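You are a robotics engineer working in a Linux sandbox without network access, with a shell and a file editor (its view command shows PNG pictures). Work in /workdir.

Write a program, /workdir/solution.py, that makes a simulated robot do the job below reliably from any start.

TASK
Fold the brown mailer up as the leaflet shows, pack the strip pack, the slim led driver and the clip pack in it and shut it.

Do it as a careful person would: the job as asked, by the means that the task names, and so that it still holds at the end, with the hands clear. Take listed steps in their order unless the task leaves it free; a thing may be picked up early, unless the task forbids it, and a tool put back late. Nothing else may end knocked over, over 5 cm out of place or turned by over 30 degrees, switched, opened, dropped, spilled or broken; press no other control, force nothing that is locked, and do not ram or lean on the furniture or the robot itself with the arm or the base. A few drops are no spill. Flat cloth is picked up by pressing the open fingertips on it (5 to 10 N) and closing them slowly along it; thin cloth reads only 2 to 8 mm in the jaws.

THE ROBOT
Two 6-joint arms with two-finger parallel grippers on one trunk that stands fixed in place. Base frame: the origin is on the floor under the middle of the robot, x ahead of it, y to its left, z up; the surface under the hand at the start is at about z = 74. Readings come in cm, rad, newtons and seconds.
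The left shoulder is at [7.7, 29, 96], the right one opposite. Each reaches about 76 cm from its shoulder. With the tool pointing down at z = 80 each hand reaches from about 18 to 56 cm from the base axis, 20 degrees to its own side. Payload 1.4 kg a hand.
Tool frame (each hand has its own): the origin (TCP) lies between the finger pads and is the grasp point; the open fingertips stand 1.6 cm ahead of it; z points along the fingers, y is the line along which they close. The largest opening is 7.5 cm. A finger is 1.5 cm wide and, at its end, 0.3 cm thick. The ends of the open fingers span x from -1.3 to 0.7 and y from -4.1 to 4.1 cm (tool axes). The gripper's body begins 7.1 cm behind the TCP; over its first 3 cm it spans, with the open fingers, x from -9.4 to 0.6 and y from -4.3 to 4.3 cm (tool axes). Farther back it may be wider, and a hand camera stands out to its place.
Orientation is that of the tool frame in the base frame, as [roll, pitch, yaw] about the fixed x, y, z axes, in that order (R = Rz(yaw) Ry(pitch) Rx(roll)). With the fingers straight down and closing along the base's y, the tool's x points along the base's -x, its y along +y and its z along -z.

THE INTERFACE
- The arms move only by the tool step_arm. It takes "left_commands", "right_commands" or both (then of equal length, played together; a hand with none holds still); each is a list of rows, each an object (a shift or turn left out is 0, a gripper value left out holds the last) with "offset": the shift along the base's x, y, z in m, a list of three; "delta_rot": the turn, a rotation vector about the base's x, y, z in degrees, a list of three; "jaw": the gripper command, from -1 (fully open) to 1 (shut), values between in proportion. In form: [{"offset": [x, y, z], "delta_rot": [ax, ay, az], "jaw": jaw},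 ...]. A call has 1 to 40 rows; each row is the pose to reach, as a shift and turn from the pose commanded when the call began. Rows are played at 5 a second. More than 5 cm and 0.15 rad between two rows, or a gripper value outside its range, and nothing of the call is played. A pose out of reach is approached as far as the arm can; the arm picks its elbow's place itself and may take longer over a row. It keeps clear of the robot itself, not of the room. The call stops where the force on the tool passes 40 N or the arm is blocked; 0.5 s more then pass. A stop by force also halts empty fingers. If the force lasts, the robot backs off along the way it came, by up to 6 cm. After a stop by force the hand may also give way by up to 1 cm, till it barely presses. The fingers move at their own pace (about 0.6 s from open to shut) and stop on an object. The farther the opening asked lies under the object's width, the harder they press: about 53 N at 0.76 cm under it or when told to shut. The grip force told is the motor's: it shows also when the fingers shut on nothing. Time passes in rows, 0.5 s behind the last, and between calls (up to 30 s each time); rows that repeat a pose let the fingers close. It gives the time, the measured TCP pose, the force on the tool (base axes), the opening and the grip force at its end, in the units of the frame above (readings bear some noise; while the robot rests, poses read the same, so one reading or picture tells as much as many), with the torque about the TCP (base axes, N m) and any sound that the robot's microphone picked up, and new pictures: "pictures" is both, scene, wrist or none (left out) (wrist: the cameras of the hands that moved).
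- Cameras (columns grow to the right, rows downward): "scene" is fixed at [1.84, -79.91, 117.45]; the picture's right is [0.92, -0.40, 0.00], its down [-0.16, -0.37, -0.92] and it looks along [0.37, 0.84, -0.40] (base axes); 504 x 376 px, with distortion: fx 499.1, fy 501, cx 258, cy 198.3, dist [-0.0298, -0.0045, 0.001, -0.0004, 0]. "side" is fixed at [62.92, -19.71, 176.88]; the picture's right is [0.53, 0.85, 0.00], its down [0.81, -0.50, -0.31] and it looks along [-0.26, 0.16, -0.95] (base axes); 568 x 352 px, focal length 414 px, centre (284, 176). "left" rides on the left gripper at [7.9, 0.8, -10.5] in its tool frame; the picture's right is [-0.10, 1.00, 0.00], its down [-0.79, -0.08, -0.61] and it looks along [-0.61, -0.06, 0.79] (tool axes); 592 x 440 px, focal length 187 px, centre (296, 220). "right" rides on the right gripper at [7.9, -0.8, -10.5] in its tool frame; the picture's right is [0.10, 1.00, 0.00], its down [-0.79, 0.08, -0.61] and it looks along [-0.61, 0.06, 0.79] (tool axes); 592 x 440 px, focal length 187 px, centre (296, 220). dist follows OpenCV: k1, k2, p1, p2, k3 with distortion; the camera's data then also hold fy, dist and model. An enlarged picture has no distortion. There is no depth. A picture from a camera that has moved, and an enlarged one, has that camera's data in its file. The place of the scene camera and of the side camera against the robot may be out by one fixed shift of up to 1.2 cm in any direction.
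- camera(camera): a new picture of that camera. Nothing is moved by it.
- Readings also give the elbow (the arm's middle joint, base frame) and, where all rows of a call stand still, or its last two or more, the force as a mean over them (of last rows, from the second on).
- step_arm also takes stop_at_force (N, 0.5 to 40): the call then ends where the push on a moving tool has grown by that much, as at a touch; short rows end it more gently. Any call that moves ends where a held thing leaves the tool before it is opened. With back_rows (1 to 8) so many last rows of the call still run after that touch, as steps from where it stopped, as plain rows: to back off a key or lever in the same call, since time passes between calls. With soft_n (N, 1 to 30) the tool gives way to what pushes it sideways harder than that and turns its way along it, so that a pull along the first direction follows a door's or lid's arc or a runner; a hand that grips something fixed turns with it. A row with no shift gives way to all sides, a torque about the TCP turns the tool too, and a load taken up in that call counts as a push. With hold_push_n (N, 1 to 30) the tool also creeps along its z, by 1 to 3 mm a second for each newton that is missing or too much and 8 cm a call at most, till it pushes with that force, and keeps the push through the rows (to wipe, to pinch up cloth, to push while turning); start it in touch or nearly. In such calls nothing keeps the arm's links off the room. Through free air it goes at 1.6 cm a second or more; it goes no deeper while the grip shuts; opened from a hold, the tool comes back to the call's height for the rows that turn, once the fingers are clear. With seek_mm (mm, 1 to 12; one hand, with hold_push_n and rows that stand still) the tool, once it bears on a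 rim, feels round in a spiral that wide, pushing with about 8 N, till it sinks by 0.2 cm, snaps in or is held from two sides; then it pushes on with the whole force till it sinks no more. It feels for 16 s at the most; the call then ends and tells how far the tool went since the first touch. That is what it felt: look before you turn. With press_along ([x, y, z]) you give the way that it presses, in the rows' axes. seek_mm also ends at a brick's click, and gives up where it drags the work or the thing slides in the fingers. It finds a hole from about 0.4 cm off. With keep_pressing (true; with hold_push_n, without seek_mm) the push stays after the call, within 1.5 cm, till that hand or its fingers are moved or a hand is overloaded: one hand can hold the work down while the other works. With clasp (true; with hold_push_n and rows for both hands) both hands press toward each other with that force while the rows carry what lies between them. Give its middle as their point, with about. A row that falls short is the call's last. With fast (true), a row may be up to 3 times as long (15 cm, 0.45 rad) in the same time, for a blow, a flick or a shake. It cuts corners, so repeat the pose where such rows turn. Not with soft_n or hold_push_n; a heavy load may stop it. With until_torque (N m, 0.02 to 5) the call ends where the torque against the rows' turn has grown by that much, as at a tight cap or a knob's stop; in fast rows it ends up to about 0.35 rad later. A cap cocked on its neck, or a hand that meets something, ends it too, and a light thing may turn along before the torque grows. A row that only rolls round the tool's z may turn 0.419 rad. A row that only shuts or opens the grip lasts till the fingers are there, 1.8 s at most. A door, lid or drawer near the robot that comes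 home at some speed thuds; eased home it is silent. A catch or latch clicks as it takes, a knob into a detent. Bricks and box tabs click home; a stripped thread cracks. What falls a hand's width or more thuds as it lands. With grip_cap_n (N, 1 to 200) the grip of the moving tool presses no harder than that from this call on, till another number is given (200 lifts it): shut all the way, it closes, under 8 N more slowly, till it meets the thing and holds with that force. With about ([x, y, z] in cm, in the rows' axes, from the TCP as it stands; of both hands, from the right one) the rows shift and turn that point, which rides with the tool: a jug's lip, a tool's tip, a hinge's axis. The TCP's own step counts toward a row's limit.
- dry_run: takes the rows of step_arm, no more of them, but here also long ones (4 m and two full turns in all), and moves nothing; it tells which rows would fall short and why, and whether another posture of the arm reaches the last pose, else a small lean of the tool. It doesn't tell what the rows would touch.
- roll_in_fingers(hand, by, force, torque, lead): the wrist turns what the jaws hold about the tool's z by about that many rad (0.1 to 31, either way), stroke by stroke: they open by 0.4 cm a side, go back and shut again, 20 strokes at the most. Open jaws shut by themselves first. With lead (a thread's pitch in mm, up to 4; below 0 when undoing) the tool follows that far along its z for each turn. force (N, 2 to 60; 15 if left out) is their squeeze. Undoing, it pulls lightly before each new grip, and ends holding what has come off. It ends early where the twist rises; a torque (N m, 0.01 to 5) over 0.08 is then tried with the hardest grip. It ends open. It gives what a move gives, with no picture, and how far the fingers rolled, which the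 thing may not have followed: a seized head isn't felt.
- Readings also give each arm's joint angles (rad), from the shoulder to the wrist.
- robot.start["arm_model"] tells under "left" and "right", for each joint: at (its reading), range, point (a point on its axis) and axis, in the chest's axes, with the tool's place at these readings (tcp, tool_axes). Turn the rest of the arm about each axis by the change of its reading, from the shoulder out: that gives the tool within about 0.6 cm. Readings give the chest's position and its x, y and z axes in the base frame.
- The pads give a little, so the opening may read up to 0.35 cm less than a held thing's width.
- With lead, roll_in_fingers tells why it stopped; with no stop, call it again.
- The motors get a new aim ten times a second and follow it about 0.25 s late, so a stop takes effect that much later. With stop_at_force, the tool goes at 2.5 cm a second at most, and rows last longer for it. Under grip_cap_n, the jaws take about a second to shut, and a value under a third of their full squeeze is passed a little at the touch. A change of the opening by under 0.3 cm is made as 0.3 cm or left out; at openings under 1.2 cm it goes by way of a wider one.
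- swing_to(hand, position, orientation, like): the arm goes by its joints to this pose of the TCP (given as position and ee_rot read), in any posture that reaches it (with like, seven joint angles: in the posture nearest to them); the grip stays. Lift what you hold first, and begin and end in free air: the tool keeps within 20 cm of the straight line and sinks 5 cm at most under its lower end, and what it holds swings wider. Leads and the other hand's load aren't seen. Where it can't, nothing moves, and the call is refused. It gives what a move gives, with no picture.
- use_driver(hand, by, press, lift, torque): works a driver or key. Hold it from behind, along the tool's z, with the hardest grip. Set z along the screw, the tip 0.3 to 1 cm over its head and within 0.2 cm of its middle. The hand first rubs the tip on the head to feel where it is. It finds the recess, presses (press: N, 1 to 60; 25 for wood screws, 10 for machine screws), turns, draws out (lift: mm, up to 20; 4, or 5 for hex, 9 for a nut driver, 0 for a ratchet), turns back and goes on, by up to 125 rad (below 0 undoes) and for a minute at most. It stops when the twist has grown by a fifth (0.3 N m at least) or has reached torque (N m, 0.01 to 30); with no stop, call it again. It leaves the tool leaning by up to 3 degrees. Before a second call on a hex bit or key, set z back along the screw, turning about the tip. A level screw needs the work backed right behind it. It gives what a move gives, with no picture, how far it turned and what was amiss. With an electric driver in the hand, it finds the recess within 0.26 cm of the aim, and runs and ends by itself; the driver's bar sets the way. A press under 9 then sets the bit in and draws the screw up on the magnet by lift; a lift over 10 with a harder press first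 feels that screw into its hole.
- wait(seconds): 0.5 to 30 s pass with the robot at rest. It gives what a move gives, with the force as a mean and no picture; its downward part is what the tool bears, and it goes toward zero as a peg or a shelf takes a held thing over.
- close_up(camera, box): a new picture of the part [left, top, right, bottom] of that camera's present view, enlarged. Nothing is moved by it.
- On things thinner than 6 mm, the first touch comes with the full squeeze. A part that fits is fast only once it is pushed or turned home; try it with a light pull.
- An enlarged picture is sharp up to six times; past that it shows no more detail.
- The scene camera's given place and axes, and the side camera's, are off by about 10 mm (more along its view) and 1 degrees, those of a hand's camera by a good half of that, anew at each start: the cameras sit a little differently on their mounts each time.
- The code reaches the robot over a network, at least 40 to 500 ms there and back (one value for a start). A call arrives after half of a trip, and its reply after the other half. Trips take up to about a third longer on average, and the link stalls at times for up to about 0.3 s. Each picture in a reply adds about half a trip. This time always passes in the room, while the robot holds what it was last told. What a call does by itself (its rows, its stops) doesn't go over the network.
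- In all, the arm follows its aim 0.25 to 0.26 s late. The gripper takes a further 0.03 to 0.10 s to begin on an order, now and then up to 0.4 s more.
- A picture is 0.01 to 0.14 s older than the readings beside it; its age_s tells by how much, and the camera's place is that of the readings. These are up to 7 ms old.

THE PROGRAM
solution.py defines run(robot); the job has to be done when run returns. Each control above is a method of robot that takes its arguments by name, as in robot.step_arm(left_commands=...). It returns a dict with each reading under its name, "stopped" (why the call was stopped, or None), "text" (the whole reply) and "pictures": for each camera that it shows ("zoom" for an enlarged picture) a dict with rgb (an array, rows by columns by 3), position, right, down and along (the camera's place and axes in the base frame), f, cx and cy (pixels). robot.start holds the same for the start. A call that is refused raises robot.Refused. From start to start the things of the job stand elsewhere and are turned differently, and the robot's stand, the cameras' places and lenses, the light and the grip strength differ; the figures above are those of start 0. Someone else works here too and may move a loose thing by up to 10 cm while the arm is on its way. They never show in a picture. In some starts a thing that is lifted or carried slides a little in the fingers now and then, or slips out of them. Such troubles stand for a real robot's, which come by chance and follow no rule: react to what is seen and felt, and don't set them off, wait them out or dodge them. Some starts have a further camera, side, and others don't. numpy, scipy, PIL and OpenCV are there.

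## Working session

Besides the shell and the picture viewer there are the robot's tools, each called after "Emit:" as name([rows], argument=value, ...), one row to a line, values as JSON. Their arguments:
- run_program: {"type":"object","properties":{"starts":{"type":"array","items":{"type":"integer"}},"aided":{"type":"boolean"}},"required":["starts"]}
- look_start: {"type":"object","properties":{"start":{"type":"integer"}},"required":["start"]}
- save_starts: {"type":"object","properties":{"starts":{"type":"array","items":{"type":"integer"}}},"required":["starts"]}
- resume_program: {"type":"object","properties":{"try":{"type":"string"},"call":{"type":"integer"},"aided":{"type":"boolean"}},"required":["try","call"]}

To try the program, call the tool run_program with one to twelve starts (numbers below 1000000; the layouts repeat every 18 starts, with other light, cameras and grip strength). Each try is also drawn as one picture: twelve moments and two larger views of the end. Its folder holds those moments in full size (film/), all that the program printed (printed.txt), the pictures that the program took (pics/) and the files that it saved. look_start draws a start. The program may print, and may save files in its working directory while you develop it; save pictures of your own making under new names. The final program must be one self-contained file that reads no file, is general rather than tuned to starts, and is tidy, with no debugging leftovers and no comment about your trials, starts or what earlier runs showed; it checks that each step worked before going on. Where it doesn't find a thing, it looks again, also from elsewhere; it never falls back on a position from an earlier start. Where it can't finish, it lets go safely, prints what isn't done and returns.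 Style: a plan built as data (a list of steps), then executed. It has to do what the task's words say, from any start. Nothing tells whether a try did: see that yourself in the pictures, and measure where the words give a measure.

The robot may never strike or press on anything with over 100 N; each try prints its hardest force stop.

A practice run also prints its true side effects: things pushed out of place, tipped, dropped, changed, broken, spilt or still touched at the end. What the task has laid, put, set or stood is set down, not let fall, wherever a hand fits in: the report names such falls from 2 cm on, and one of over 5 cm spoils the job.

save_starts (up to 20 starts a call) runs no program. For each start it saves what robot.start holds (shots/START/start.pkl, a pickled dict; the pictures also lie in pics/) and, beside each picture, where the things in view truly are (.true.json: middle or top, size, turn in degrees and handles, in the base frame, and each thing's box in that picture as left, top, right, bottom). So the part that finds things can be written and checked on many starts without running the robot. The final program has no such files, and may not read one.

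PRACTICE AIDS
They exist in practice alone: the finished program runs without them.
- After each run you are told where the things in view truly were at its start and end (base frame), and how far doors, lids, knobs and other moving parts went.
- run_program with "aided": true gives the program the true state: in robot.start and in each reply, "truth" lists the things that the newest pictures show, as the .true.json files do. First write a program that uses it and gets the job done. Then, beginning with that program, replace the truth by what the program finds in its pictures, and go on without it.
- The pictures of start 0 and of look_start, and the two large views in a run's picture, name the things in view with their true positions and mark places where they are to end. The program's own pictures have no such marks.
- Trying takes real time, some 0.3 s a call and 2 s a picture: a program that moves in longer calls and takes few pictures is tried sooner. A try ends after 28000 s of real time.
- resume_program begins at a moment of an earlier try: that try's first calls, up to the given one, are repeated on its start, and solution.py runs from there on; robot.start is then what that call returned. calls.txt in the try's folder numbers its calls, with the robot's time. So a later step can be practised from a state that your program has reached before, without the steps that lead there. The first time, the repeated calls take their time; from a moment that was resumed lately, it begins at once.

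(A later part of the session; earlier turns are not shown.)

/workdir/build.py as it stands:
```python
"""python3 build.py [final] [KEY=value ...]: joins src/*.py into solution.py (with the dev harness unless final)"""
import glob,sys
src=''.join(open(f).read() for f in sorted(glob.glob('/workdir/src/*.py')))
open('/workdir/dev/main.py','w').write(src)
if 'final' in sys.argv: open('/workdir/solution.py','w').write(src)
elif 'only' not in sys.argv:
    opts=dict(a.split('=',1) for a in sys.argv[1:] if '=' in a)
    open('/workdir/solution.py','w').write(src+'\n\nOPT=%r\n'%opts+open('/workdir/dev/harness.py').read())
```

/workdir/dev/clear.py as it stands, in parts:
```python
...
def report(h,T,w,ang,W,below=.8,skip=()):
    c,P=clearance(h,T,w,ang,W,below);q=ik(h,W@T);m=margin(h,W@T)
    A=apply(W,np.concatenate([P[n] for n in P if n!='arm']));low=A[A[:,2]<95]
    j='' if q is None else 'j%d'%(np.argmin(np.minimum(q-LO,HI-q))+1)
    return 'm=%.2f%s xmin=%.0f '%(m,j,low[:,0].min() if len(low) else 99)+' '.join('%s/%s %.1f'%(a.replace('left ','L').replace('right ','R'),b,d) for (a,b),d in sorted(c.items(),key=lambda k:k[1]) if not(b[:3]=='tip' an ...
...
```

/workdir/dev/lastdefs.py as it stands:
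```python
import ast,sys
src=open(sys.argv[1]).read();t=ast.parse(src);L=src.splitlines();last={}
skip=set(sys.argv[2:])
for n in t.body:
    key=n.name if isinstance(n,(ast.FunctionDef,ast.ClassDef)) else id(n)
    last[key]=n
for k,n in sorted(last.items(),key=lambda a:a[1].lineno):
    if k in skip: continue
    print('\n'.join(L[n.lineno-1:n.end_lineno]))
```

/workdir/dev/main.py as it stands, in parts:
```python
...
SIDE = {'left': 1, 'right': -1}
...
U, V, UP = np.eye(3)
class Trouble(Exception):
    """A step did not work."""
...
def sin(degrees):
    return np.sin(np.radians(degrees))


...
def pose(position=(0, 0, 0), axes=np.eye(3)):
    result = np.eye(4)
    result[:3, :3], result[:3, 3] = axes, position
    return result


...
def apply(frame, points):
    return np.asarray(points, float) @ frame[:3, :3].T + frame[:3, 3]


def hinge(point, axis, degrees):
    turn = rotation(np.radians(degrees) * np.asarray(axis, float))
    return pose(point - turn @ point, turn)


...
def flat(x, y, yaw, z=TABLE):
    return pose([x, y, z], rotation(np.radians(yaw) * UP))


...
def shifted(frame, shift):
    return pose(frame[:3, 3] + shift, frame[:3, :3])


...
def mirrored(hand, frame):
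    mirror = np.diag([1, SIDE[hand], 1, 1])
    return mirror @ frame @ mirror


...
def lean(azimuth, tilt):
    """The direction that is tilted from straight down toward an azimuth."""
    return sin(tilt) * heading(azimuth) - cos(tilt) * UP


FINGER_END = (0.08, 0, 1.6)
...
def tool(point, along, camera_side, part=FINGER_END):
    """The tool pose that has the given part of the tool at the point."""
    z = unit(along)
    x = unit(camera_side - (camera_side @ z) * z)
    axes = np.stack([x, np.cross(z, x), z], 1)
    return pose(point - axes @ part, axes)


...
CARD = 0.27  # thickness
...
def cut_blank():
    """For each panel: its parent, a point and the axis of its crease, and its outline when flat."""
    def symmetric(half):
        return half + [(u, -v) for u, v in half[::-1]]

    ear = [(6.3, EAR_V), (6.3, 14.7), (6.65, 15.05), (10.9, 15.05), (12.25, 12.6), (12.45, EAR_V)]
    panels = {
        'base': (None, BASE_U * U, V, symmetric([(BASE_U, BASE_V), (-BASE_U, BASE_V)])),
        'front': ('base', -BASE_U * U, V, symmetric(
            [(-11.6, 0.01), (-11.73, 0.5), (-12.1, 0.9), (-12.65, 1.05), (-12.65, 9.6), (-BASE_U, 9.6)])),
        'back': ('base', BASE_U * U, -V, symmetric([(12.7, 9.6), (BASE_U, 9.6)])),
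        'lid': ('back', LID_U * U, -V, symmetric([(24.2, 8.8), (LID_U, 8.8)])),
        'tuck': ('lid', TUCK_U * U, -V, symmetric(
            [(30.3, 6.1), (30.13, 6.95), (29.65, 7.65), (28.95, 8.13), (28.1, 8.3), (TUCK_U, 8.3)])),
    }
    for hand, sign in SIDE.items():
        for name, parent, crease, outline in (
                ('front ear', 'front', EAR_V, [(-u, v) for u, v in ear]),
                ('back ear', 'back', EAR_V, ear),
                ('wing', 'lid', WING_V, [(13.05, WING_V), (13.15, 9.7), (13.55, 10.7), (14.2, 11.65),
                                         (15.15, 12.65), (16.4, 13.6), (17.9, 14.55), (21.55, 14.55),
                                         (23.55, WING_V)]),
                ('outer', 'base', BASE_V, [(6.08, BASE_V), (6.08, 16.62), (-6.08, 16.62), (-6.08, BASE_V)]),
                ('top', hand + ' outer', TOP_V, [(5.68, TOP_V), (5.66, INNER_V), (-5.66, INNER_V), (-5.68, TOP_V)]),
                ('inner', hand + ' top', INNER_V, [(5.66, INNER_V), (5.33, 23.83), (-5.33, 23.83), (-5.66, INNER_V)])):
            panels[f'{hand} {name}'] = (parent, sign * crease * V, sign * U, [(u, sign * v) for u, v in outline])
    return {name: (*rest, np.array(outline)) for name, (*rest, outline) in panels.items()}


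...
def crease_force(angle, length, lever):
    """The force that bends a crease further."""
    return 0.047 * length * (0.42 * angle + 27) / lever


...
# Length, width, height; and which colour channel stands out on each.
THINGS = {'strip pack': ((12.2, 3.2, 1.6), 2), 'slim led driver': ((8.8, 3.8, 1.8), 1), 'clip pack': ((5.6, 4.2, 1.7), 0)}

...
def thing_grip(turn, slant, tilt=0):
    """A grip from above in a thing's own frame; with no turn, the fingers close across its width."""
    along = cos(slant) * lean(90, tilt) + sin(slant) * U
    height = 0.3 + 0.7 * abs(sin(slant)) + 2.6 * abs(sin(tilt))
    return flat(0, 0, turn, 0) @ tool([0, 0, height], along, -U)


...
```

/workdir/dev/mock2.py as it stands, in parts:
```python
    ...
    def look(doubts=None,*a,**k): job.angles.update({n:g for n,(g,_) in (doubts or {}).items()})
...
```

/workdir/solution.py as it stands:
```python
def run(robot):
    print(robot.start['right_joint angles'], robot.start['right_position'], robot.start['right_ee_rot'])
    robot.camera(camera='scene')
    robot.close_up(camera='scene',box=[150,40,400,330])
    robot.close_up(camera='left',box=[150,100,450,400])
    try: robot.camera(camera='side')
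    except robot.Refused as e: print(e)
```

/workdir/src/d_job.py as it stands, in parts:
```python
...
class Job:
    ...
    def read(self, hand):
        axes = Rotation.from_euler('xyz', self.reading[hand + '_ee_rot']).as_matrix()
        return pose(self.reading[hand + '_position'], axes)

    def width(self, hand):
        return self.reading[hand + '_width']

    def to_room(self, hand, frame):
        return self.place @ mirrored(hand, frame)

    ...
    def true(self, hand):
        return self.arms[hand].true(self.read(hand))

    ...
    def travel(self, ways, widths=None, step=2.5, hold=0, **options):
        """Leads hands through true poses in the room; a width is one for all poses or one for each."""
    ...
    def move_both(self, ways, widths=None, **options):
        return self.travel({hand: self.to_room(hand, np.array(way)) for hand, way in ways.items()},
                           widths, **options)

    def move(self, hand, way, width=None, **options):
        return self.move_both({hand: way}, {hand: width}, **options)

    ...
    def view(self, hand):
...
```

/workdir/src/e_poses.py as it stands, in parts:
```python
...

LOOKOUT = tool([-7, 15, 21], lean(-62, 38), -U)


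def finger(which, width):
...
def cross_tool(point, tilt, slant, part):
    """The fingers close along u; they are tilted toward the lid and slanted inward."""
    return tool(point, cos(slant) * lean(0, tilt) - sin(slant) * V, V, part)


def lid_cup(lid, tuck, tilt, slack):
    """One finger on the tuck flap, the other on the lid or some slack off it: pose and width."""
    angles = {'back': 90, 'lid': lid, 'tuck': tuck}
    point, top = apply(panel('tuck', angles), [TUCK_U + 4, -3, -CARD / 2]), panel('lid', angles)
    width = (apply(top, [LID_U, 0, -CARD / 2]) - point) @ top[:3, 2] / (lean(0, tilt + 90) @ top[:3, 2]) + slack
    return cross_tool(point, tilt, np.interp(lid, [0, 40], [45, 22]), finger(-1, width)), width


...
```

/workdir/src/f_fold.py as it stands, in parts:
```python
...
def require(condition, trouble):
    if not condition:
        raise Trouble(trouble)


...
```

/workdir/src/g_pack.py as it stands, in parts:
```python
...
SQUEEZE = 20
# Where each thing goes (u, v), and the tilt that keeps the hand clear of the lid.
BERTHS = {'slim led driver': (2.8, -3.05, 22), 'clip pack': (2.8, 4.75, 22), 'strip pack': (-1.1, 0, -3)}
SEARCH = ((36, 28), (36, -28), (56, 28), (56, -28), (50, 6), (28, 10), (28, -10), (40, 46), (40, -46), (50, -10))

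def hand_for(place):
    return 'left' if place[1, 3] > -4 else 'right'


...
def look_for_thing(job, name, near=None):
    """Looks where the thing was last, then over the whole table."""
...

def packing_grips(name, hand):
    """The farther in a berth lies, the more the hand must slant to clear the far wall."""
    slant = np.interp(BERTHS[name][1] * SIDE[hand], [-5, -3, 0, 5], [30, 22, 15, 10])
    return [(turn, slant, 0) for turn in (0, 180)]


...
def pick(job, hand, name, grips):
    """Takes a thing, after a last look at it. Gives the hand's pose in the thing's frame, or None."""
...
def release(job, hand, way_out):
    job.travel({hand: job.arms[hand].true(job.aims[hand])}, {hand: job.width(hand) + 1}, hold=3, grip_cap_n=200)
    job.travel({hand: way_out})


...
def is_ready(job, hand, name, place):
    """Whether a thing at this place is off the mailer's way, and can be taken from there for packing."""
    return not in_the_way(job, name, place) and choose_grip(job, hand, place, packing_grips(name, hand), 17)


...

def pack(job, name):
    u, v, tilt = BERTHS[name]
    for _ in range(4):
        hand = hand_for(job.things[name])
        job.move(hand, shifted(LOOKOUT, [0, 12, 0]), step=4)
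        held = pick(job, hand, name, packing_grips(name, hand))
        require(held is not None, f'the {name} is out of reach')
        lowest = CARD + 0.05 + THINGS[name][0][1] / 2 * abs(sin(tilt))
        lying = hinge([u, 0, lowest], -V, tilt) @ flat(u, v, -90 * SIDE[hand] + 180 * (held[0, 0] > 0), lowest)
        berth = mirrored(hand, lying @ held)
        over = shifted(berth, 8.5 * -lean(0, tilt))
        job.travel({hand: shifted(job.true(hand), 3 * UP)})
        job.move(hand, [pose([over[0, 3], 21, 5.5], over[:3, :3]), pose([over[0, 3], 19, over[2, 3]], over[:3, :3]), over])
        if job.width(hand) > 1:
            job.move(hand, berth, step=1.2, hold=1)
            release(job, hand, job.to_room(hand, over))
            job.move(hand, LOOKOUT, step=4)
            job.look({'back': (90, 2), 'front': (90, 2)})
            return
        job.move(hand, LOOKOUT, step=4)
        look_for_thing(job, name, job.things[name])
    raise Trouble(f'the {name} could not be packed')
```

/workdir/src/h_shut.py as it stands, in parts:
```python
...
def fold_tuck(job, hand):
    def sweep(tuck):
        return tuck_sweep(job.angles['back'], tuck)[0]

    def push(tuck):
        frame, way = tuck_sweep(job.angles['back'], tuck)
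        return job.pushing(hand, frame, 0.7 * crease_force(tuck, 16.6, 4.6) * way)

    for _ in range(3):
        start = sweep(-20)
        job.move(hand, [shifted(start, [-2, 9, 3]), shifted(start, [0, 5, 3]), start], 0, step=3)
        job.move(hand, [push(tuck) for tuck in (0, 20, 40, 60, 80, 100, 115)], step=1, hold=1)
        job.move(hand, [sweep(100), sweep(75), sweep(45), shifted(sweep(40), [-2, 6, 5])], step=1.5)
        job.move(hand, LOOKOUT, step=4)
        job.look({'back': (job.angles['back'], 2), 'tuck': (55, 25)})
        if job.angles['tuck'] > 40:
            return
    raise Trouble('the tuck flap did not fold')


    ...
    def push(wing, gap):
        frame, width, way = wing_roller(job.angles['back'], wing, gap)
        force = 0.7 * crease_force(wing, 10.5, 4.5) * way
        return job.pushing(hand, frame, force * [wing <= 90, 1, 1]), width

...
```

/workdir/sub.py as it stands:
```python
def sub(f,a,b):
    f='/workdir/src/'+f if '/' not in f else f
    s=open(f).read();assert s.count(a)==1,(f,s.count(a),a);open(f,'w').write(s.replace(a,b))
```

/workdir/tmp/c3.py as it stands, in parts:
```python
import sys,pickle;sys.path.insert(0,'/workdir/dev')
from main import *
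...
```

View /workdir/tmp/a.png

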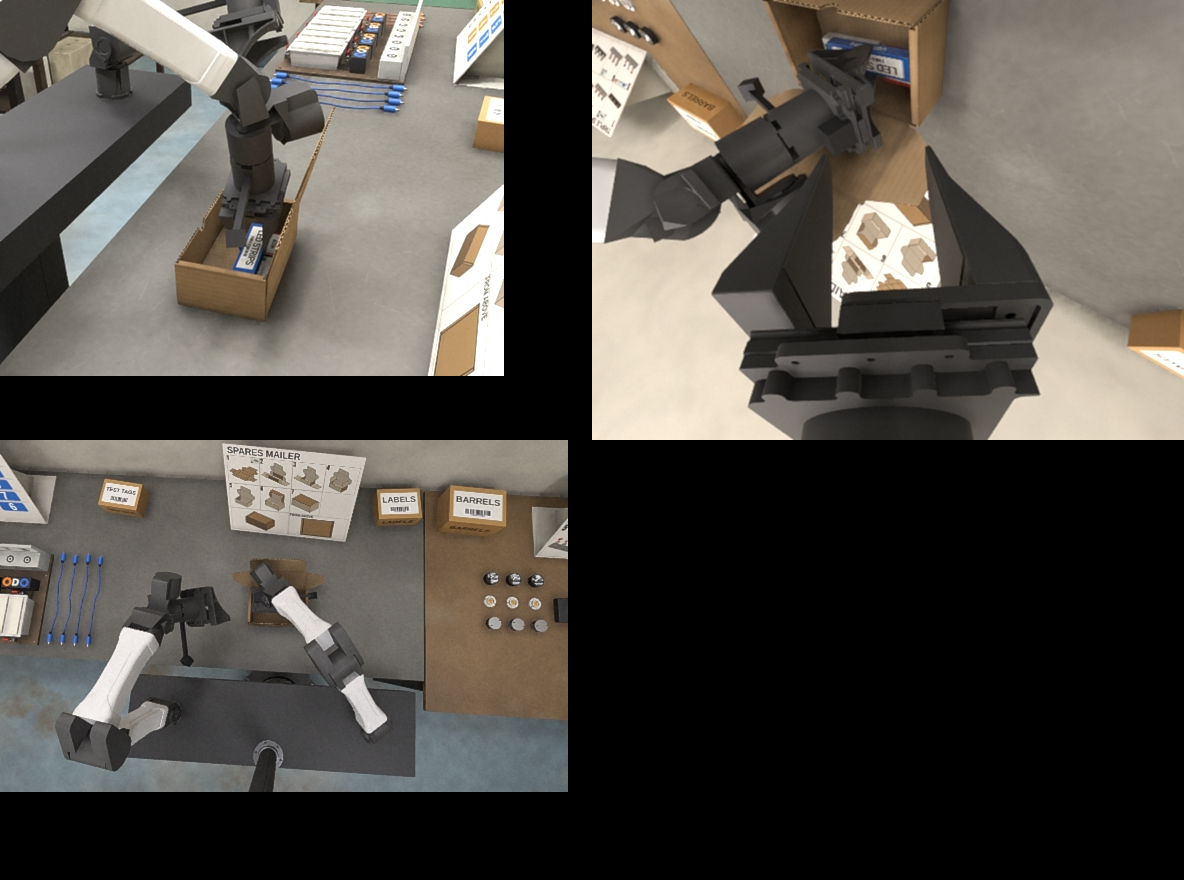

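```bash
cd /workdir && python3 dev/lastdefs.py dev/paths.py | grep -n -i -A14 "def .*tuck" | head -70; grep -i -h "tuck" runs/065_start2/log.txt runs/066_start2/log.txt | cut -c1-220 | head -20; grep -n -i "tuck" runs/065_start2/solution.py runs/066_start2/solution.py | head
```

```text
201:def tuckgrip(th,g=45,cam=1,v=5.5,d=3.6,back=0,lid=0):
202-    g=np.radians(g);F=frames(FL,{'back':89,'lid':lid,'tuck':th})['tuck'];up=np.array([1.,0,0]);out=np.array([0,1.,0])
203-    return F@tool([24.15+d,v,0],-np.cos(g)*up-np.sin(g)*out,cam*(np.cos(g)*out-np.sin(g)*up),[0,0,0])@pose([0,0,-back])
204-def pinchlid(s=8,v=6.7,back=89): return tool(apply(frames(FL,{'back':back})['lid'],[12.66+s,v,0]),lean(-90,52),UP)
205-def fold_wing(b,h):
206-    def L(th,gap):
207-        T,w,n=wingroll(th,gap);F=(.42*th+27)*.0049/.045*n
208-        if th>90: F[0]=0
209-        return load(b,h,T,F*.7),w
210-    S=wingroll(-18)[0]
211-    G(b,h,[shifted(S,[-2,7,5]),shifted(S,[0,4,2]),S],0,'behind wing',step=3)
212-    for part in([(0,.6),(20,.6),(45,.6)],[(60,.6),(75,.6),(90,.6)],[(105,.4),(120,.2),(135,.1)],[(150,0),(168,0)]):
213-        P,w=zip(*[L(*a) for a in part]);G(b,h,P,w,'wing %d'%part[-1][0],step=.8,hold=1);log(b.r[h+'_width'],b.r[h+'_grasp_force'])
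214-    G(b,h,wingroll(170,0)[0],0,'shut');log(b.r[h+'_width'],b.r[h+'_grasp_force'])
215-def off_wing(b,h):
--
217:def on_tuck(phi,th,rho,v,off=.135): 
218-    F=frames(FL,{'back':89,'lid':91-phi,'tuck':th})['tuck'];return apply(F,[24.15+rho,v,-off]),F[:3,2]
219:def tucksweep(th,v=3,rho=4.6):
220-    p,n=on_tuck(91,th,rho,v);return tool(p,lean(-75,45),hz(180),[np.interp(th,[60,120],[.65,.1]),0,1.6]),n
221:def fold_tuck(b,h,top=115):
222-    def L(th):
223-        T,n=tucksweep(th);return load(b,h,T,.7*(.42*th+27)*.0078/.046*n)
224-    S=tucksweep(-20)[0]
225-    G(b,h,[shifted(S,[-2,9,3]),shifted(S,[0,5,3]),S],0,'behind tuck',step=3)
226-    G(b,h,[L(a) for a in(0,20,40,60)],0,'tuck 60',step=1);G(b,h,[L(a) for a in(80,100,top)],0,'tuck top',step=1,hold=1)
227-    G(b,h,[tucksweep(a)[0] for a in(100,75,45)]+[shifted(tucksweep(40)[0],[-2,6,5])],0,'off',step=1.5)
228-def lidaxes(alpha,beta=22,cam=1):
229-    a,c=np.radians([alpha,beta]);d=np.array([np.sin(a),0,-np.cos(a)]);V=np.array([0,1.,0])
230-    return frame(np.cos(c)*d-np.sin(c)*V,cam*(np.cos(c)*V+np.sin(c)*d)),np.array([np.cos(a),0,np.sin(a)])
231-def on_lid(phi,s,v):
232-    F=frames(FL,{'back':90,'lid':90-phi})['lid'];return apply(F,[12.66+s,v,-.135]),F[:3,2]
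233-def lidcup(phi,th,alpha,rho=4,v=1,**k):
234-    """front fingertip on the tuck, rear one on the lid if it reaches it"""
235-    F=frames(FL,{'back':90,'lid':90-phi,'tuck':th})['tuck'];p=apply(F,[24.15+rho,v,-.135]);R,j=lidaxes(alpha,**k);q,n=on_lid(phi,0,v)
behind tuck #179 t=399.7 right [8.48, -3.12, 22.98] lag [-0.08, -0.05, 0.28] F [-3.5, -0.1, 0.1] box [0.2, -0.4, 0.2] 2.0 0 {'Lwing': 172, 'Ltop': 93, 'Lbe': 90, 'back': 90, 'Linner': 86, 'Louter': 90, 'Rwing': 95, 'Lfe'
tuck 60 #180 t=402.3 right [3.3, -3.07, 21.0] lag [1.76, 0.72, 1.27] F [6.2, -0.4, 6.2] box [-0.1, -0.3, 0.1] -1.0 0 {'Lwing': 172, 'tuck': 31, 'lid': 5, 'Ltop': 93, 'Rwing': 95, 'Lbe': 90, 'Linner': 86, 'Louter': 90, 'b
tuck top #181 t=404.4 right [3.4, -3.09, 17.11] lag [0.46, 1.16, 1.99] F [-1.2, -4.3, 11.9] box [-0.1, -0.3, 0.3] -1.0 2 {'Lwing': 172, 'tuck': 115, 'lid': 5, 'Rwing': 95, 'Ltop': 93, 'Lbe': 90, 'Linner': 86, 'Louter': 9
off #182 t=407.8 right [2.06, -9.13, 26.88] lag [0.07, -0.06, -0.23] F [0.4, -0.2, -2.4] box [0.0, -0.5, 0.2] 1.0 0 {'Lwing': 172, 'tuck': 59, 'Ltop': 93, 'Lbe': 90, 'back': 90, 'Linner': 86, 'Louter': 90, 'Lfe': 90, 'Rw
off #183 t=410.7 left [4.45, 15.65, 16.19] lag [-0.07, 0.21, -0.07] F [-0.3, -0.6, -2.8] box [0.7, -1.0, 0.1] -0.0 0 {'Lwing': 104, 'tuck': 59, 'Ltop': 93, 'Rwing': 95, 'Lbe': 90, 'Louter': 90, 'Linner': 86, 'Lfe': 90, '
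over #187 t=419.8 left [5.6, 2.23, 21.67] lag [-0.13, 0.23, 0.13] F [-5.5, 1.5, -1.7] box [-0.0, 0.0, 0.1] -0.0 0 {'tuck': 59, 'Lwing': 104, 'Rwing': 95, 'Ltop': 93, 'back': 90, 'Linner': 86, 'Louter': 90, 'Rtop': 88, 'L
(88, 58, 0, 2) #188 t=421.3 left [4.92, 2.21, 20.53] lag [0.09, 0.21, 0.03] F [5.1, -1.3, 1.3] box [-0.0, 0.0, 0.1] -0.0 0 {'tuck': 60, 'lid': 4, 'Lwing': 104, 'Rwing': 95, 'Ltop': 93, 'back': 90, 'Linner': 86, 'Louter':
(75, 64, 0, 1.6) #189 t=423.4 left [2.09, 2.04, 19.01] lag [0.37, 0.04, 0.12] F [4.8, -1.7, 1.7] box [-0.6, -0.0, 0.2] -0.0 0 {'tuck': 73, 'lid': 10, 'Lwing': 103, 'Rwing': 95, 'Ltop': 93, 'back': 91, 'Linner': 86, 'Lout
(62, 76, 0, 1.2) #190 t=425.6 left [-0.3, 2.03, 16.37] lag [0.25, 0.03, 0.17] F [-1.4, 1.1, -0.1] box [-0.6, -0.0, 0.1] -0.0 0 {'tuck': 85, 'lid': 25, 'Lwing': 103, 'Ltop': 93, 'Rwing': 95, 'back': 91, 'Linner': 86, 'fro
(50, 88, 2, 0.5) #191 t=427.7 left [-2.21, 2.08, 13.56] lag [-0.36, 0.08, 0.12] F [-0.5, 0.2, 3.1] box [-0.6, -0.0, 0.1] -0.0 0 {'tuck': 89, 'lid': 40, 'Lwing': 103, 'Ltop': 93, 'Rwing': 95, 'front': 90, 'Linner': 86, 'L
(45, 97, 9, 0) #192 t=429.2 left [-2.71, 2.2, 12.34] lag [-0.44, 0.2, -0.01] F [1.6, -1.3, 2.6] box [-0.1, 0.0, 0.1] -0.0 0 {'tuck': 92, 'lid': 46, 'Lwing': 103, 'Ltop': 93, 'front': 90, 'Lfe': 90, 'Linner': 86, 'Rwing':
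(40, 107, 17, 0) #193 t=430.6 left [-2.37, 2.15, 11.36] lag [-0.06, 0.15, 0.02] F [3.0, -1.5, 1.5] box [0.9, -0.0, 0.1] -2.0 0 {'tuck': 92, 'lid': 54, 'Lwing': 103, 'Ltop': 93, 'front': 90, 'Lfe': 90, 'Linner': 86, 'Lout
(35, 114, 23, 0) #194 t=431.9 left [-2.38, 2.14, 10.46] lag [-0.05, 0.14, -0.01] F [-0.9, -0.2, 1.0] box [1.5, -0.1, 0.1] -2.0 0 {'tuck': 90, 'lid': 61, 'Lwing': 103, 'front': 90, 'Ltop': 93, 'Lfe': 90, 'Linner': 86, 'Lo
(30, 114, 27, 0) #196 t=434.5 left [-2.53, 2.08, 9.78] lag [0.03, 0.08, 0.07] F [2.3, -1.8, 0.9] box [2.0, -0.1, 0.1] -2.0 0 {'tuck': 82, 'lid': 65, 'front': 90, 'Lwing': 103, 'Ltop': 93, 'Lfe': 90, 'Linner': 86, 'Louter
(24, 114, 32, 0) #197 t=435.8 left [-2.72, 2.12, 8.92] lag [0.04, 0.12, 0.13] F [0.4, 0.2, 2.6] box [2.1, -0.2, 0.1] -2.0 0 {'tuck': 81, 'lid': 70, 'front': 90, 'Lwing': 103, 'Ltop': 93, 'Lfe': 90, 'Linner': 86, 'Louter'
opened #200 t=438.4 left [-3.9, 2.02, 10.31] lag [0.69, 0.02, 0.24] F [-2.1, 1.4, 1.3] box [1.9, -0.1, 0.1] -2.0 0 {'tuck': 59, 'lid': 66, 'front': 90, 'Lwing': 103, 'Ltop': 93, 'Lfe': 90, 'Linner': 86, 'Louter': 90, 'Rw
phi 16 #202 t=441.0 left [-4.29, 1.93, 9.47] lag [0.67, -0.07, 0.38] F [1.0, 0.2, 3.1] box [1.9, -0.1, 0.1] -2.0 0 {'tuck': 59, 'lid': 72, 'front': 90, 'Lwing': 103, 'Ltop': 93, 'Lfe': 90, 'Linner': 86, 'Louter': 90, 'Rw
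phi 8 #203 t=442.3 left [-4.57, 1.95, 8.38] lag [0.63, -0.05, 0.31] F [0.3, 0.0, 2.1] box [1.9, -0.1, 0.1] -2.0 0 {'tuck': 59, 'front': 90, 'lid': 80, 'Lwing': 103, 'Ltop': 93, 'Lfe': 90, 'Linner': 86, 'Louter': 90, 'Rwi
phi 0 #204 t=443.7 left [-4.7, 1.98, 7.43] lag [0.59, -0.02, 0.4] F [-0.1, 0.6, 5.6] box [1.9, -0.1, 0.1] -2.0 0 {'tuck': 52, 'front': 90, 'lid': 86, 'Lwing': 103, 'Lfe': 90, 'Ltop': 93, 'Linner': 86, 'Louter': 90, 'Rwin
phi -4 #205 t=444.8 left [-4.71, 1.97, 7.17] lag [0.58, -0.03, 0.66] F [-1.8, 1.9, 11.2] box [1.9, -0.1, 0.1] -2.0 0 {'tuck': 45, 'front': 91, 'lid': 87, 'Lfe': 90, 'Lwing': 103, 'Ltop': 93, 'Linner': 86, 'Louter': 90, '
runs/065_start2/solution.py:12:    fold_tuck(b,R)
```

```bash
cd /workdir && cat > dev/cl.py <<'E'
"""clearance of poses from the new program: import *; rep(hand, pose (left-hand terms), width, angles, place)"""
import sys;sys.path.insert(0,'/workdir/dev')
import numpy as np, clear
from main import *
BOX={'front':90,'back':90,**{f'{h} {n}':90 for h in SIDE for n in('front ear','back ear','outer','top','inner')}}
def rep(T,w,A=BOX,place=flat(40.5,0,0),h='left',below=1.6,skip=()):
    return clear.report(h,mirrored(h,T),w,A,place,below,skip)
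E
cat > tmp/t1.py <<'E'
import sys;sys.path.insert(0,'/workdir/dev')
from cl import *
import card;print(card.NAMES)
def berth(name,u,v,tilt,slant):
    held=thing_grip(0,slant)
    lowest = CARD + 0.05 + THINGS[name][0][1] / 2 * abs(sin(tilt))
    return hinge([u, 0, lowest], -V, tilt) @ flat(u, v, -90, lowest)@held
print('failed',rep(berth('strip pack',-1.1,0,-3,15),4.2))
print('driver',rep(berth('slim led driver',2.8,-3.05,22,22),4.8))
print('clip',rep(berth('clip pack',2.8,4.75,22,10),5.2))
for u,t in((0,12),(0.5,14),(1,16),(1.5,18),(1.5,20),(2,20),(2,22),(2.5,22)):
    for s in (10,18): print(u,t,s,rep(berth('strip pack',u,0,t,s),4.0))
print('push')
for u,t in((4.5,50),(4.5,46),(4,46),(3.5,44),(2.5,42),(1,36),(-.45,31),(-.8,30)):
    print(u,t,rep(tool([u,0,1.1],lean(0,t),-U),4))
print('clip turned')
for u,v,t in((1.8,3.3,38),(1.8,3.3,42),(1.8,2.8,40),(1.5,3.6,38)):
    print(u,v,t,rep(flat(u,v,0,.3)@thing_grip(0,t),5.0))
E
python3 tmp/t1.py
```

```text
['base', 'front', 'back', 'lid', 'tuck', 'left front ear', 'left back ear', 'left wing', 'left outer', 'left top', 'left inner', 'right front ear', 'right back ear', 'right wing', 'right outer', 'right top', 'right inner']
failed m=0.84j4 xmin=35 tuck/j5 -0.1 lid/j5 -0.1 front/fin- 0.6 table/tip+ 0.6 table/tip- 0.9 Rwing/j5 1.5 table/fin+ 1.5
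driver m=1.21j6 xmin=32 table/tip- 0.4 back/tip+ 0.7 front/fin- 0.8 back/fin+ 0.8 lid/fin+ 0.9 table/fin- 1.1 front/rail 1.3 Rtop/fin- 1.4 Rinner/fin- 1.4
clip m=1.15j6 xmin=32 table/tip- 0.4 back/tip+ 0.5 front/fin- 0.7 back/fin+ 0.7 lid/fin+ 0.8 table/fin- 1.1 front/rail 1.4 tuck/j5 1.5
0 12 10 m=1.07j4 xmin=33 front/fin- -0.1 table/tip- 0.5 front/rail 0.8 tuck/j5 1.2 table/fin- 1.4 table/tip+ 1.4
0 12 18 m=1.23j6 xmin=33 front/fin- -0.1 front/rail 0.5 table/tip- 0.5 tuck/j5 1.1 table/fin- 1.3 table/tip+ 1.4
0.5 14 10 m=1.10j4 xmin=33 front/fin- 0.1 table/tip- 0.5 front/rail 0.6 table/fin- 1.3 tuck/j5 1.4 table/tip+ 1.5
0.5 14 18 m=1.22j6 xmin=33 front/fin- 0.1 front/rail 0.4 table/tip- 0.5 table/fin- 1.3 tuck/j5 1.3 table/tip+ 1.5
1 16 10 m=1.14j4 xmin=33 front/fin- 0.3 table/tip- 0.5 front/rail 0.6 table/fin- 1.3 Rtop/fin- 1.5 Rinner/fin- 1.5 tuck/j5 1.6
1 16 18 m=1.21j6 xmin=33 front/fin- 0.3 front/rail 0.4 table/tip- 0.5 table/fin- 1.3 tuck/j5 1.5
1.5 18 10 m=1.18j4 xmin=32 table/tip- 0.4 front/fin- 0.5 front/rail 0.6 table/fin- 1.2 Rtop/fin- 1.3 Rinner/fin- 1.3
1.5 18 18 m=1.20j6 xmin=32 table/tip- 0.5 front/fin- 0.5 front/rail 0.6 table/fin- 1.2
1.5 20 10 m=1.23j4 xmin=32 front/fin- 0.3 front/rail 0.4 table/tip- 0.4 Rtop/fin- 1.2 Rinner/fin- 1.2 table/fin- 1.2 Rfront ear/fin- 1.5
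1.5 20 18 m=1.20j6 xmin=32 front/fin- 0.3 front/rail 0.4 table/tip- 0.4 table/fin- 1.2
2 20 10 m=1.22j4 xmin=32 table/tip- 0.4 front/fin- 0.7 front/rail 0.8 Rtop/fin- 1.2 Rinner/fin- 1.2 table/fin- 1.2 Rfront ear/fin- 1.6
2 20 18 m=1.20j6 xmin=32 table/tip- 0.4 front/fin- 0.7 front/rail 0.8 table/fin- 1.2
2 22 10 m=1.24j6 xmin=32 table/tip- 0.4 front/fin- 0.5 front/rail 0.6 Rtop/fin- 1.1 Rinner/fin- 1.1 table/fin- 1.2 Rfront ear/fin- 1.4
2 22 18 m=1.19j6 xmin=32 table/tip- 0.4 front/fin- 0.5 front/rail 0.6 table/fin- 1.2
2.5 22 10 m=1.23j6 xmin=32 table/tip- 0.4 front/fin- 0.9 front/rail 1.0 Rtop/fin- 1.1 Rinner/fin- 1.1 table/fin- 1.2 back/tip+ 1.3 Rfront ear/fin- 1.4 back/fin+ 1.5
2.5 22 18 m=1.19j6 xmin=32 table/tip- 0.4 front/fin- 0.9 front/rail 1.0 table/fin- 1.2 back/tip+ 1.3 back/fin+ 1.5
push
4.5 50 m=0.94j5 xmin=26 lid/fin+ 0.5 lid/fin- 0.5 table/tip+ 0.7 table/tip- 0.7 back/tip+ 0.9 back/tip- 0.9 back/fin+ 1.1 back/fin- 1.1 table/fin+ 1.3 table/fin- 1.3 lid/rail 1.3
4.5 46 m=0.99j5 xmin=27 lid/fin+ -0.1 lid/fin- -0.1 lid/rail 0.4 table/tip+ 0.7 table/tip- 0.7 back/tip+ 0.9 back/tip- 0.9 back/fin+ 0.9 back/fin- 0.9 table/fin+ 1.4 table/fin- 1.4
4 46 m=0.99j5 xmin=27 lid/fin+ 0.1 lid/fin- 0.1 table/tip+ 0.7 table/tip- 0.7 lid/rail 0.9 table/fin+ 1.4 table/fin- 1.4 back/tip+ 1.4 back/tip- 1.4 back/fin+ 1.4 back/fin- 1.4
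3.5 44 m=1.01j5 xmin=27 lid/fin+ 0.2 lid/fin- 0.2 table/tip+ 0.7 table/tip- 0.7 lid/rail 1.0 table/fin+ 1.4 table/fin- 1.4
2.5 42 m=1.03j5 xmin=26 table/tip+ 0.8 table/tip- 0.8 lid/fin+ 0.8 lid/fin- 0.8 table/fin+ 1.4 table/fin- 1.4 lid/rail 1.6
1 36 m=1.09j5 xmin=25 table/tip+ 0.8 table/tip- 0.8 lid/fin+ 1.2 lid/fin- 1.2 table/fin+ 1.5 table/fin- 1.5 front/rail 1.6
-0.45 31 m=1.15j5 xmin=24 table/tip+ 0.8 table/tip- 0.8 front/fin+ 1.0 front/fin- 1.0 front/rail 1.1
-0.8 30 m=1.16j5 xmin=24 table/tip+ 0.8 table/tip- 0.8 front/fin+ 0.9 front/fin- 0.9 front/rail 1.0
clip turned
1.8 3.3 38 m=1.09j3 xmin=26 table/tip+ 0.7 table/tip- 0.7 Linner/fin+ 0.7 Ltop/fin+ 0.7 lid/fin+ 0.7 lid/fin- 0.7 Lwing/fin+ 0.8 Lfront ear/fin+ 1.1 Linner/rail 1.3 Ltop/rail 1.3 Louter/fin+ 1.4 lid/rail 1.4 table/fin+ 1.4 table/fin- 1.4
1.8 3.3 42 m=1.02j3 xmin=25 table/tip+ 0.7 table/tip- 0.7 Linner/fin+ 0.7 Ltop/fin+ 0.7 Lfront ear/fin+ 1.1 front/rail 1.2 Linner/rail 1.3 Ltop/rail 1.3 table/fin+ 1.4 table/fin- 1.4 Louter/fin+ 1.4 lid/fin+ 1.5 lid/fin- 1.5 Lwing/fin+ 1.6
1.8 2.8 40 m=1.07j5 xmin=25 table/tip+ 0.7 table/tip- 0.7 lid/fin+ 1.1 lid/fin- 1.1 Linner/fin+ 1.2 Ltop/fin+ 1.2 table/fin+ 1.4 table/fin- 1.4 Lwing/fin+ 1.4 front/rail 1.5 Lfront ear/fin+ 1.6
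1.5 3.6 38 m=1.07j3 xmin=25 Linner/fin+ 0.4 Ltop/fin+ 0.4 table/tip+ 0.7 table/tip- 0.7 Lfront ear/fin+ 0.8 Linner/rail 1.0 Ltop/rail 1.0 lid/fin+ 1.0 lid/fin- 1.0 Lwing/fin+ 1.0 Louter/fin+ 1.1 table/fin+ 1.4 table/fin- 1.4 Lfront ear/rail 1.4 front/rail 1.6
```

```bash
cd /workdir && python3 - <<'E'
from sub import sub
sub('g_pack.py','''# Where each thing goes (u, v), and the tilt that keeps the hand clear of the lid.
BERTHS = {'slim led driver': (2.8, -3.05, 22), 'clip pack': (2.8, 4.75, 22), 'strip pack': (-1.1, 0, -3)}
''','''# For each thing: u and v where it is set down, v where it is let go, its turn, the tilt that keeps
# the hand clear of the lid, and the slant of the hand on it. v counts toward the driver's side.
BERTHS = {'strip pack': (1.7, 0, 0, -90, 18, 15), 'clip pack': (2.2, -3.2, -3.2, 0, 0, 42),
          'slim led driver': (2.8, 3.9, 2.3, -90, 22, 15)}
''')
sub('g_pack.py','''def packing_grips(name, hand):
    """The farther in a berth lies, the more the hand must slant to clear the far wall."""
    slant = np.interp(BERTHS[name][1] * SIDE[hand], [-5, -3, 0, 5], [30, 22, 15, 10])
    return [(turn, slant, 0) for turn in (0, 180)]
''','''def packing_grips(name):
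    return [(turn, BERTHS[name][-1], 0) for turn in (0, 180)]
''')
sub('g_pack.py',"packing_grips(name, hand), 17)","packing_grips(name), 17)")
s=open('src/g_pack.py').read()
s=s[:s.index('def pack(job, name):')]+'''def berth(job, hand, name, held):
    """The poses of a hand that holds a thing where it is set down and where it is let go."""
    u, first, last, turn, tilt, _ = BERTHS[name]
    side = SIDE[hand_for(job.things['slim led driver'])]
    lowest = CARD + 0.05 + THINGS[name][0][1] / 2 * sin(tilt)
    turn = turn * SIDE[hand] + 180 * (held[0, 0] > 0)
    return [mirrored(hand, hinge([u, 0, lowest], -V, tilt) @ flat(u, side * v, turn, lowest) @ held) for v in (first, last)]


def pack(job, name):
    for _ in range(4):
        hand = hand_for(job.things[name])
        job.move(hand, shifted(LOOKOUT, [0, 12, 0]), step=4)
        held = pick(job, hand, name, packing_grips(name))
        require(held is not None, f'the {name} is out of reach')
        first, last = berth(job, hand, name, held)
        over = shifted(first, [-2.5, 0, 8])
        job.travel({hand: shifted(job.true(hand), 3 * UP)})
        job.move(hand, [pose([over[0, 3], 21, 5.5], over[:3, :3]), pose([over[0, 3], 19, over[2, 3]], over[:3, :3]), over])
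        job.view(hand)
        if job.width(hand) > 1:
            job.move(hand, [shifted(first, [-0.3, 0, 3]), first, last], step=1.2, hold=1)
            release(job, hand, job.to_room(hand, np.array([shifted(last, [-0.3, 0, 3]), over])))
            if name == 'strip pack':
                slide_to_front(job, hand)
            job.move(hand, PEEK, 6, hold=1)
            job.view(hand)
            job.move(hand, LOOKOUT, step=4)
            job.look({'back': (90, 2)})
            return
        job.move(hand, LOOKOUT, step=4)
        look_for_thing(job, name, job.things[name])
    raise Trouble(f'the {name} could not be packed')


def slide_to_front(job, hand):
    """The lid keeps a hand that holds a thing from the front of the box; shut fingers get there."""
    job.move(hand, nudger(1.5, 6), 0, hold=1)
    job.move(hand, [nudger(4.4, 3), nudger(4.4, 1), nudger(2.3, 1), nudger(-0.7, 1)], step=0.8, hold=1)
    job.move(hand, [nudger(0, 1.2), nudger(0, 9)])


'''
open('src/g_pack.py','w').write(s)
sub('e_poses.py','''def lid_cup(''','''def nudger(u, height):
    """Shut fingers in the box, tilted so as to pass between the front wall and the lid."""
    return cross_tool([u, 0, height], np.interp(u, [-0.7, 2.3, 4.4], [10, 20, 26]), 15, FINGER_END)


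PEEK = cross_tool([0.5, -8, 10.5], 14, 8, FINGER_END)


def lid_cup(''')
sub('h_shut.py',"0.7 * crease_force(tuck, 16.6, 4.6) * way","np.interp(tuck, [60, 115], [7.5, 4]) * way")
sub('h_shut.py',"""        job.move(hand, [push(tuck) for tuck in (0, 20, 40, 60, 80, 100, 115)], step=1, hold=1)
""","""        job.move(hand, [push(tuck) for tuck in (0, 20)], step=1, hold=1)
        job.move(hand, [push(tuck) for tuck in (40, 60, 80, 100, 112)], step=1, hold=1)
""")
E
python3 build.py fix=1 at=pack_the_strip_pack && cat > tmp/t1.py <<'E'
import sys;sys.path.insert(0,'/workdir/dev')
from cl import *
for u,z in((0,9),(1.5,6),(4.4,3),(4.4,1),(3.3,1),(2.3,1),(1,1),(-.7,1)): print(u,z,rep(nudger(u,z),0))
print(rep(PEEK,6,below=3), apply(PEEK,[7.9,.8,-10.5]))
E
python3 tmp/t1.py; python3 dev/mock2.py 2 | cut -c1-200
```

```text
0 9 m=0.93j4 xmin=34 
1.5 6 m=1.12j4 xmin=34 
4.4 3 m=1.17j6 xmin=33 lid/rail 0.7 back/tip+ 1.1 tuck/j5 1.3 back/tip- 1.3 back/fin+ 1.4
4.4 1 m=1.17j6 xmin=31 lid/rail 0.7 table/tip- 0.8 table/tip+ 0.9 back/tip+ 1.1 tuck/j5 1.3 back/tip- 1.3 back/fin+ 1.4 table/fin- 1.5
3.3 1 m=1.19j6 xmin=33 table/tip- 0.8 table/tip+ 0.9 lid/rail 1.4 tuck/j5 1.4 table/fin- 1.5
2.3 1 m=1.20j6 xmin=33 table/tip- 0.8 table/tip+ 0.9 front/rail 1.2 tuck/j5 1.4 table/fin- 1.6
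1 1 m=1.22j6 xmin=33 front/rail 0.5 table/tip- 0.8 table/tip+ 0.9 tuck/j5 1.3
-0.7 1 m=1.14j4 xmin=33 front/rail 0.8 table/tip- 0.8 table/tip+ 0.9 tuck/j5 1.1 front/fin- 1.5
m=0.54j4 xmin=33 lid/fin+ 1.5 tuck/fin+ 1.6 Rwing/fin+ 1.7 lid/tip+ 2.1 Rwing/tip+ 2.2 tuck/rail 2.9 Rtop/tip- 2.9 Rinner/tip- 2.9 lid/rail 3.0 [-1.35923877  1.42789082 21.26385181]
layout 2 [36.  6. -7.] ('right', 0, 22)
   set_aside:1400 put strip [ 40. -35.]
   slide_to_front:1443 right near strip pack 0.0
   slide_to_front:1444 right near strip pack 0.0
   pack:1430 gap 0.2
   pack:1432 gap 0.5
   pack:1430 gap 0.1
   pack:1432 gap 0.3
   pack:1430 gap 0.1
   pack:1432 gap 0.3
```

```bash
cd /workdir && python3 - <<'E'
from sub import sub
sub('g_pack.py',"        job.move(hand, shifted(LOOKOUT, [0, 12, 0]), step=4)\n","        job.move_both(dict.fromkeys(SIDE, ASIDE), step=4)\n")
sub('g_pack.py',"""            job.move(hand, LOOKOUT, step=4)
            job.look({'back': (90, 2)})
            return
        job.move(hand, LOOKOUT, step=4)
""","""            job.move(hand, ASIDE, step=4)
            job.look({'back': (90, 2)})
            return
        job.move(hand, ASIDE, step=4)
""")
sub('e_poses.py',"LOOKOUT = tool([-7, 15, 21], lean(-62, 38), -U)\n","LOOKOUT = tool([-7, 15, 21], lean(-62, 38), -U)\nASIDE = shifted(LOOKOUT, 8 * V)\n")
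E
python3 build.py fix=1 at=pack_the_strip_pack;  python3 dev/mock2.py 2 | cut -c1-200
```

```text
layout 2 [36.  6. -7.] ('right', 0, 22)
   set_aside:1401 put strip [ 40. -35.]
   slide_to_front:1444 right near strip pack 0.0
   slide_to_front:1445 right near strip pack 0.0
```

Emit:
resume_program(try="076_start2", call=233, aided=true)

```text
start 2: the program ran to its end; ended at 661 s after 116 calls; force stops 0; side effects: none; picture: runs/078_start2/film.png
truly, at the start (base frame, cm): brown mailer middle [36.3, 6.1, 74.1], turned -97.0 degrees; strip pack middle [26.1, -25.4, 74.8], turned -113.0 degrees; brown mailer inside top [36.7, 6.0, 74.3], turned -97.0 degrees; slim led driver middle [41.6, 39.9, 74.9], turned -89.0 degrees; clip pack middle [58.9, 34.8, 74.8], turned 174.0 degrees; brown mailer right front ear middle [25.9, -4.9, 74.1], turned to -0.0 degrees (shut 90.0, open 0.0); blue plug middle [26.3, 65.8, 74.7], turned -90.0 degrees; brown mailer right outer wall middle [34.8, -7.0, 74.1], turned to -0.0 degrees (shut 90.0, open 0.0); brown mailer right wall top middle [34.4, -10.7, 74.1], turned to 0.0 degrees (shut 90.0, open 0.0); brown mailer right inner wall middle [33.9, -14.3, 74.1], turned to 0.0 degrees (shut 90.0, open 0.0); brown mailer front wall middle [27.2, 7.1, 74.1], turned to 0.0 degrees (shut 90.0, open 0.0); blue test lead middle [40.7, 65.7, 74.3]; brown mailer right back ear middle [44.0, -7.0, 74.1], turned to 0.0 degrees (shut 90.0, open 0.0); brown mailer back wall middle [45.5, 5.0, 74.1], turned to -0.0 degrees (shut 90.0, open 0.0); brown mailer left front ear middle [28.7, 19.2, 74.1], turned to -0.0 degrees (shut 90.0, open 0.0); brown mailer right lid wing middle [53.3, -7.2, 74.1], turned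 to 0.0 degrees (shut 90.0, open 0.0)
truly, at the end (base frame, cm): brown mailer middle [41.2, 0.2, 74.1], turned -89.0 degrees; strip pack middle [38.9, -0.8, 75.1], turned -86.0 degrees; brown mailer inside top [41.6, 0.2, 74.3], turned -89.0 degrees; slim led driver middle [43.9, 2.5, 75.2], turned 94.0 degrees; clip pack middle [43.6, -4.2, 75.1], turned -176.0 degrees; brown mailer left wall top middle [40.9, 9.7, 80.8], turned to 93.0 degrees (shut 90.0, open 0.0); brown mailer right wall top middle [41.4, -9.3, 80.9], turned to 86.5 degrees (shut 90.0, open 0.0); brown mailer left front ear middle [37.6, 9.6, 77.4], turned to 89.5 degrees (shut 90.0, open 0.0); brown mailer left outer wall middle [40.9, 10.1, 77.5], turned to 89.6 degrees (shut 90.0, open 0.0); brown mailer left lid wing middle [41.1, 8.5, 78.2], turned to 100.5 degrees (shut 90.0, open 0.0); brown mailer right front ear middle [38.1, -9.4, 77.4], turned to 89.5 degrees (shut 90.0, open 0.0); brown mailer left inner wall middle [41.0, 9.3, 77.5], turned to 86.4 degrees (shut 90.0, open 0.0); brown mailer right outer wall middle [41.4, -9.6, 77.5], turned to 89.6 degrees (shut 90.0, open 0.0); brown mailer right inner wall middle [41.4, -8.9, 77.6], turned to 92.9 degrees (shut 90.0, open 0.0); brown mailer right lid wing middle [41.4, -7.9, 78.2], turned to 103.0 degrees (shut 90.0, open 0.0); brown mailer left back ear middle [44.1, 9.8, 77.3], turned to 89.5 degrees (shut 90.0, open 0.0)
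truly, parts that move: brown mailer right front ear turns from 90 (shut) to 0 (open) degrees: -0 at the start, -0 to 172 on the way, 89.5 at the end; brown mailer right outer wall turns from 90 (shut) to 0 (open) degrees: -0 at the start, -0.2 to 90.4 on the way, 89.6 at the end; brown mailer right wall top turns from 90 (shut) to 0 (open) degrees: 0 at the start, 0 to 99.5 on the way, 86.5 at the end; brown mailer right inner wall turns from 90 (shut) to 0 (open) degrees: 0 at the start, 0 to 106.2 on the way, 92.9 at the end; brown mailer front wall turns from 90 (shut) to 0 (open) degrees: 0 at the start, 0 to 92.1 on the way, 89.2 at the end; brown mailer right back ear turns from 90 (shut) to 0 (open) degrees: 0 at the start, -5.2 to 171.6 on the way, 89.5 at the end; brown mailer back wall turns from 90 (shut) to 0 (open) degrees: -0 at the start, -0 to 91.1 on the way, 91.1 at the end; brown mailer left front ear turns from 90 (shut) to 0 (open) degrees: -0 at the start, -0 to 172 on the way, 89.5 at the end
```

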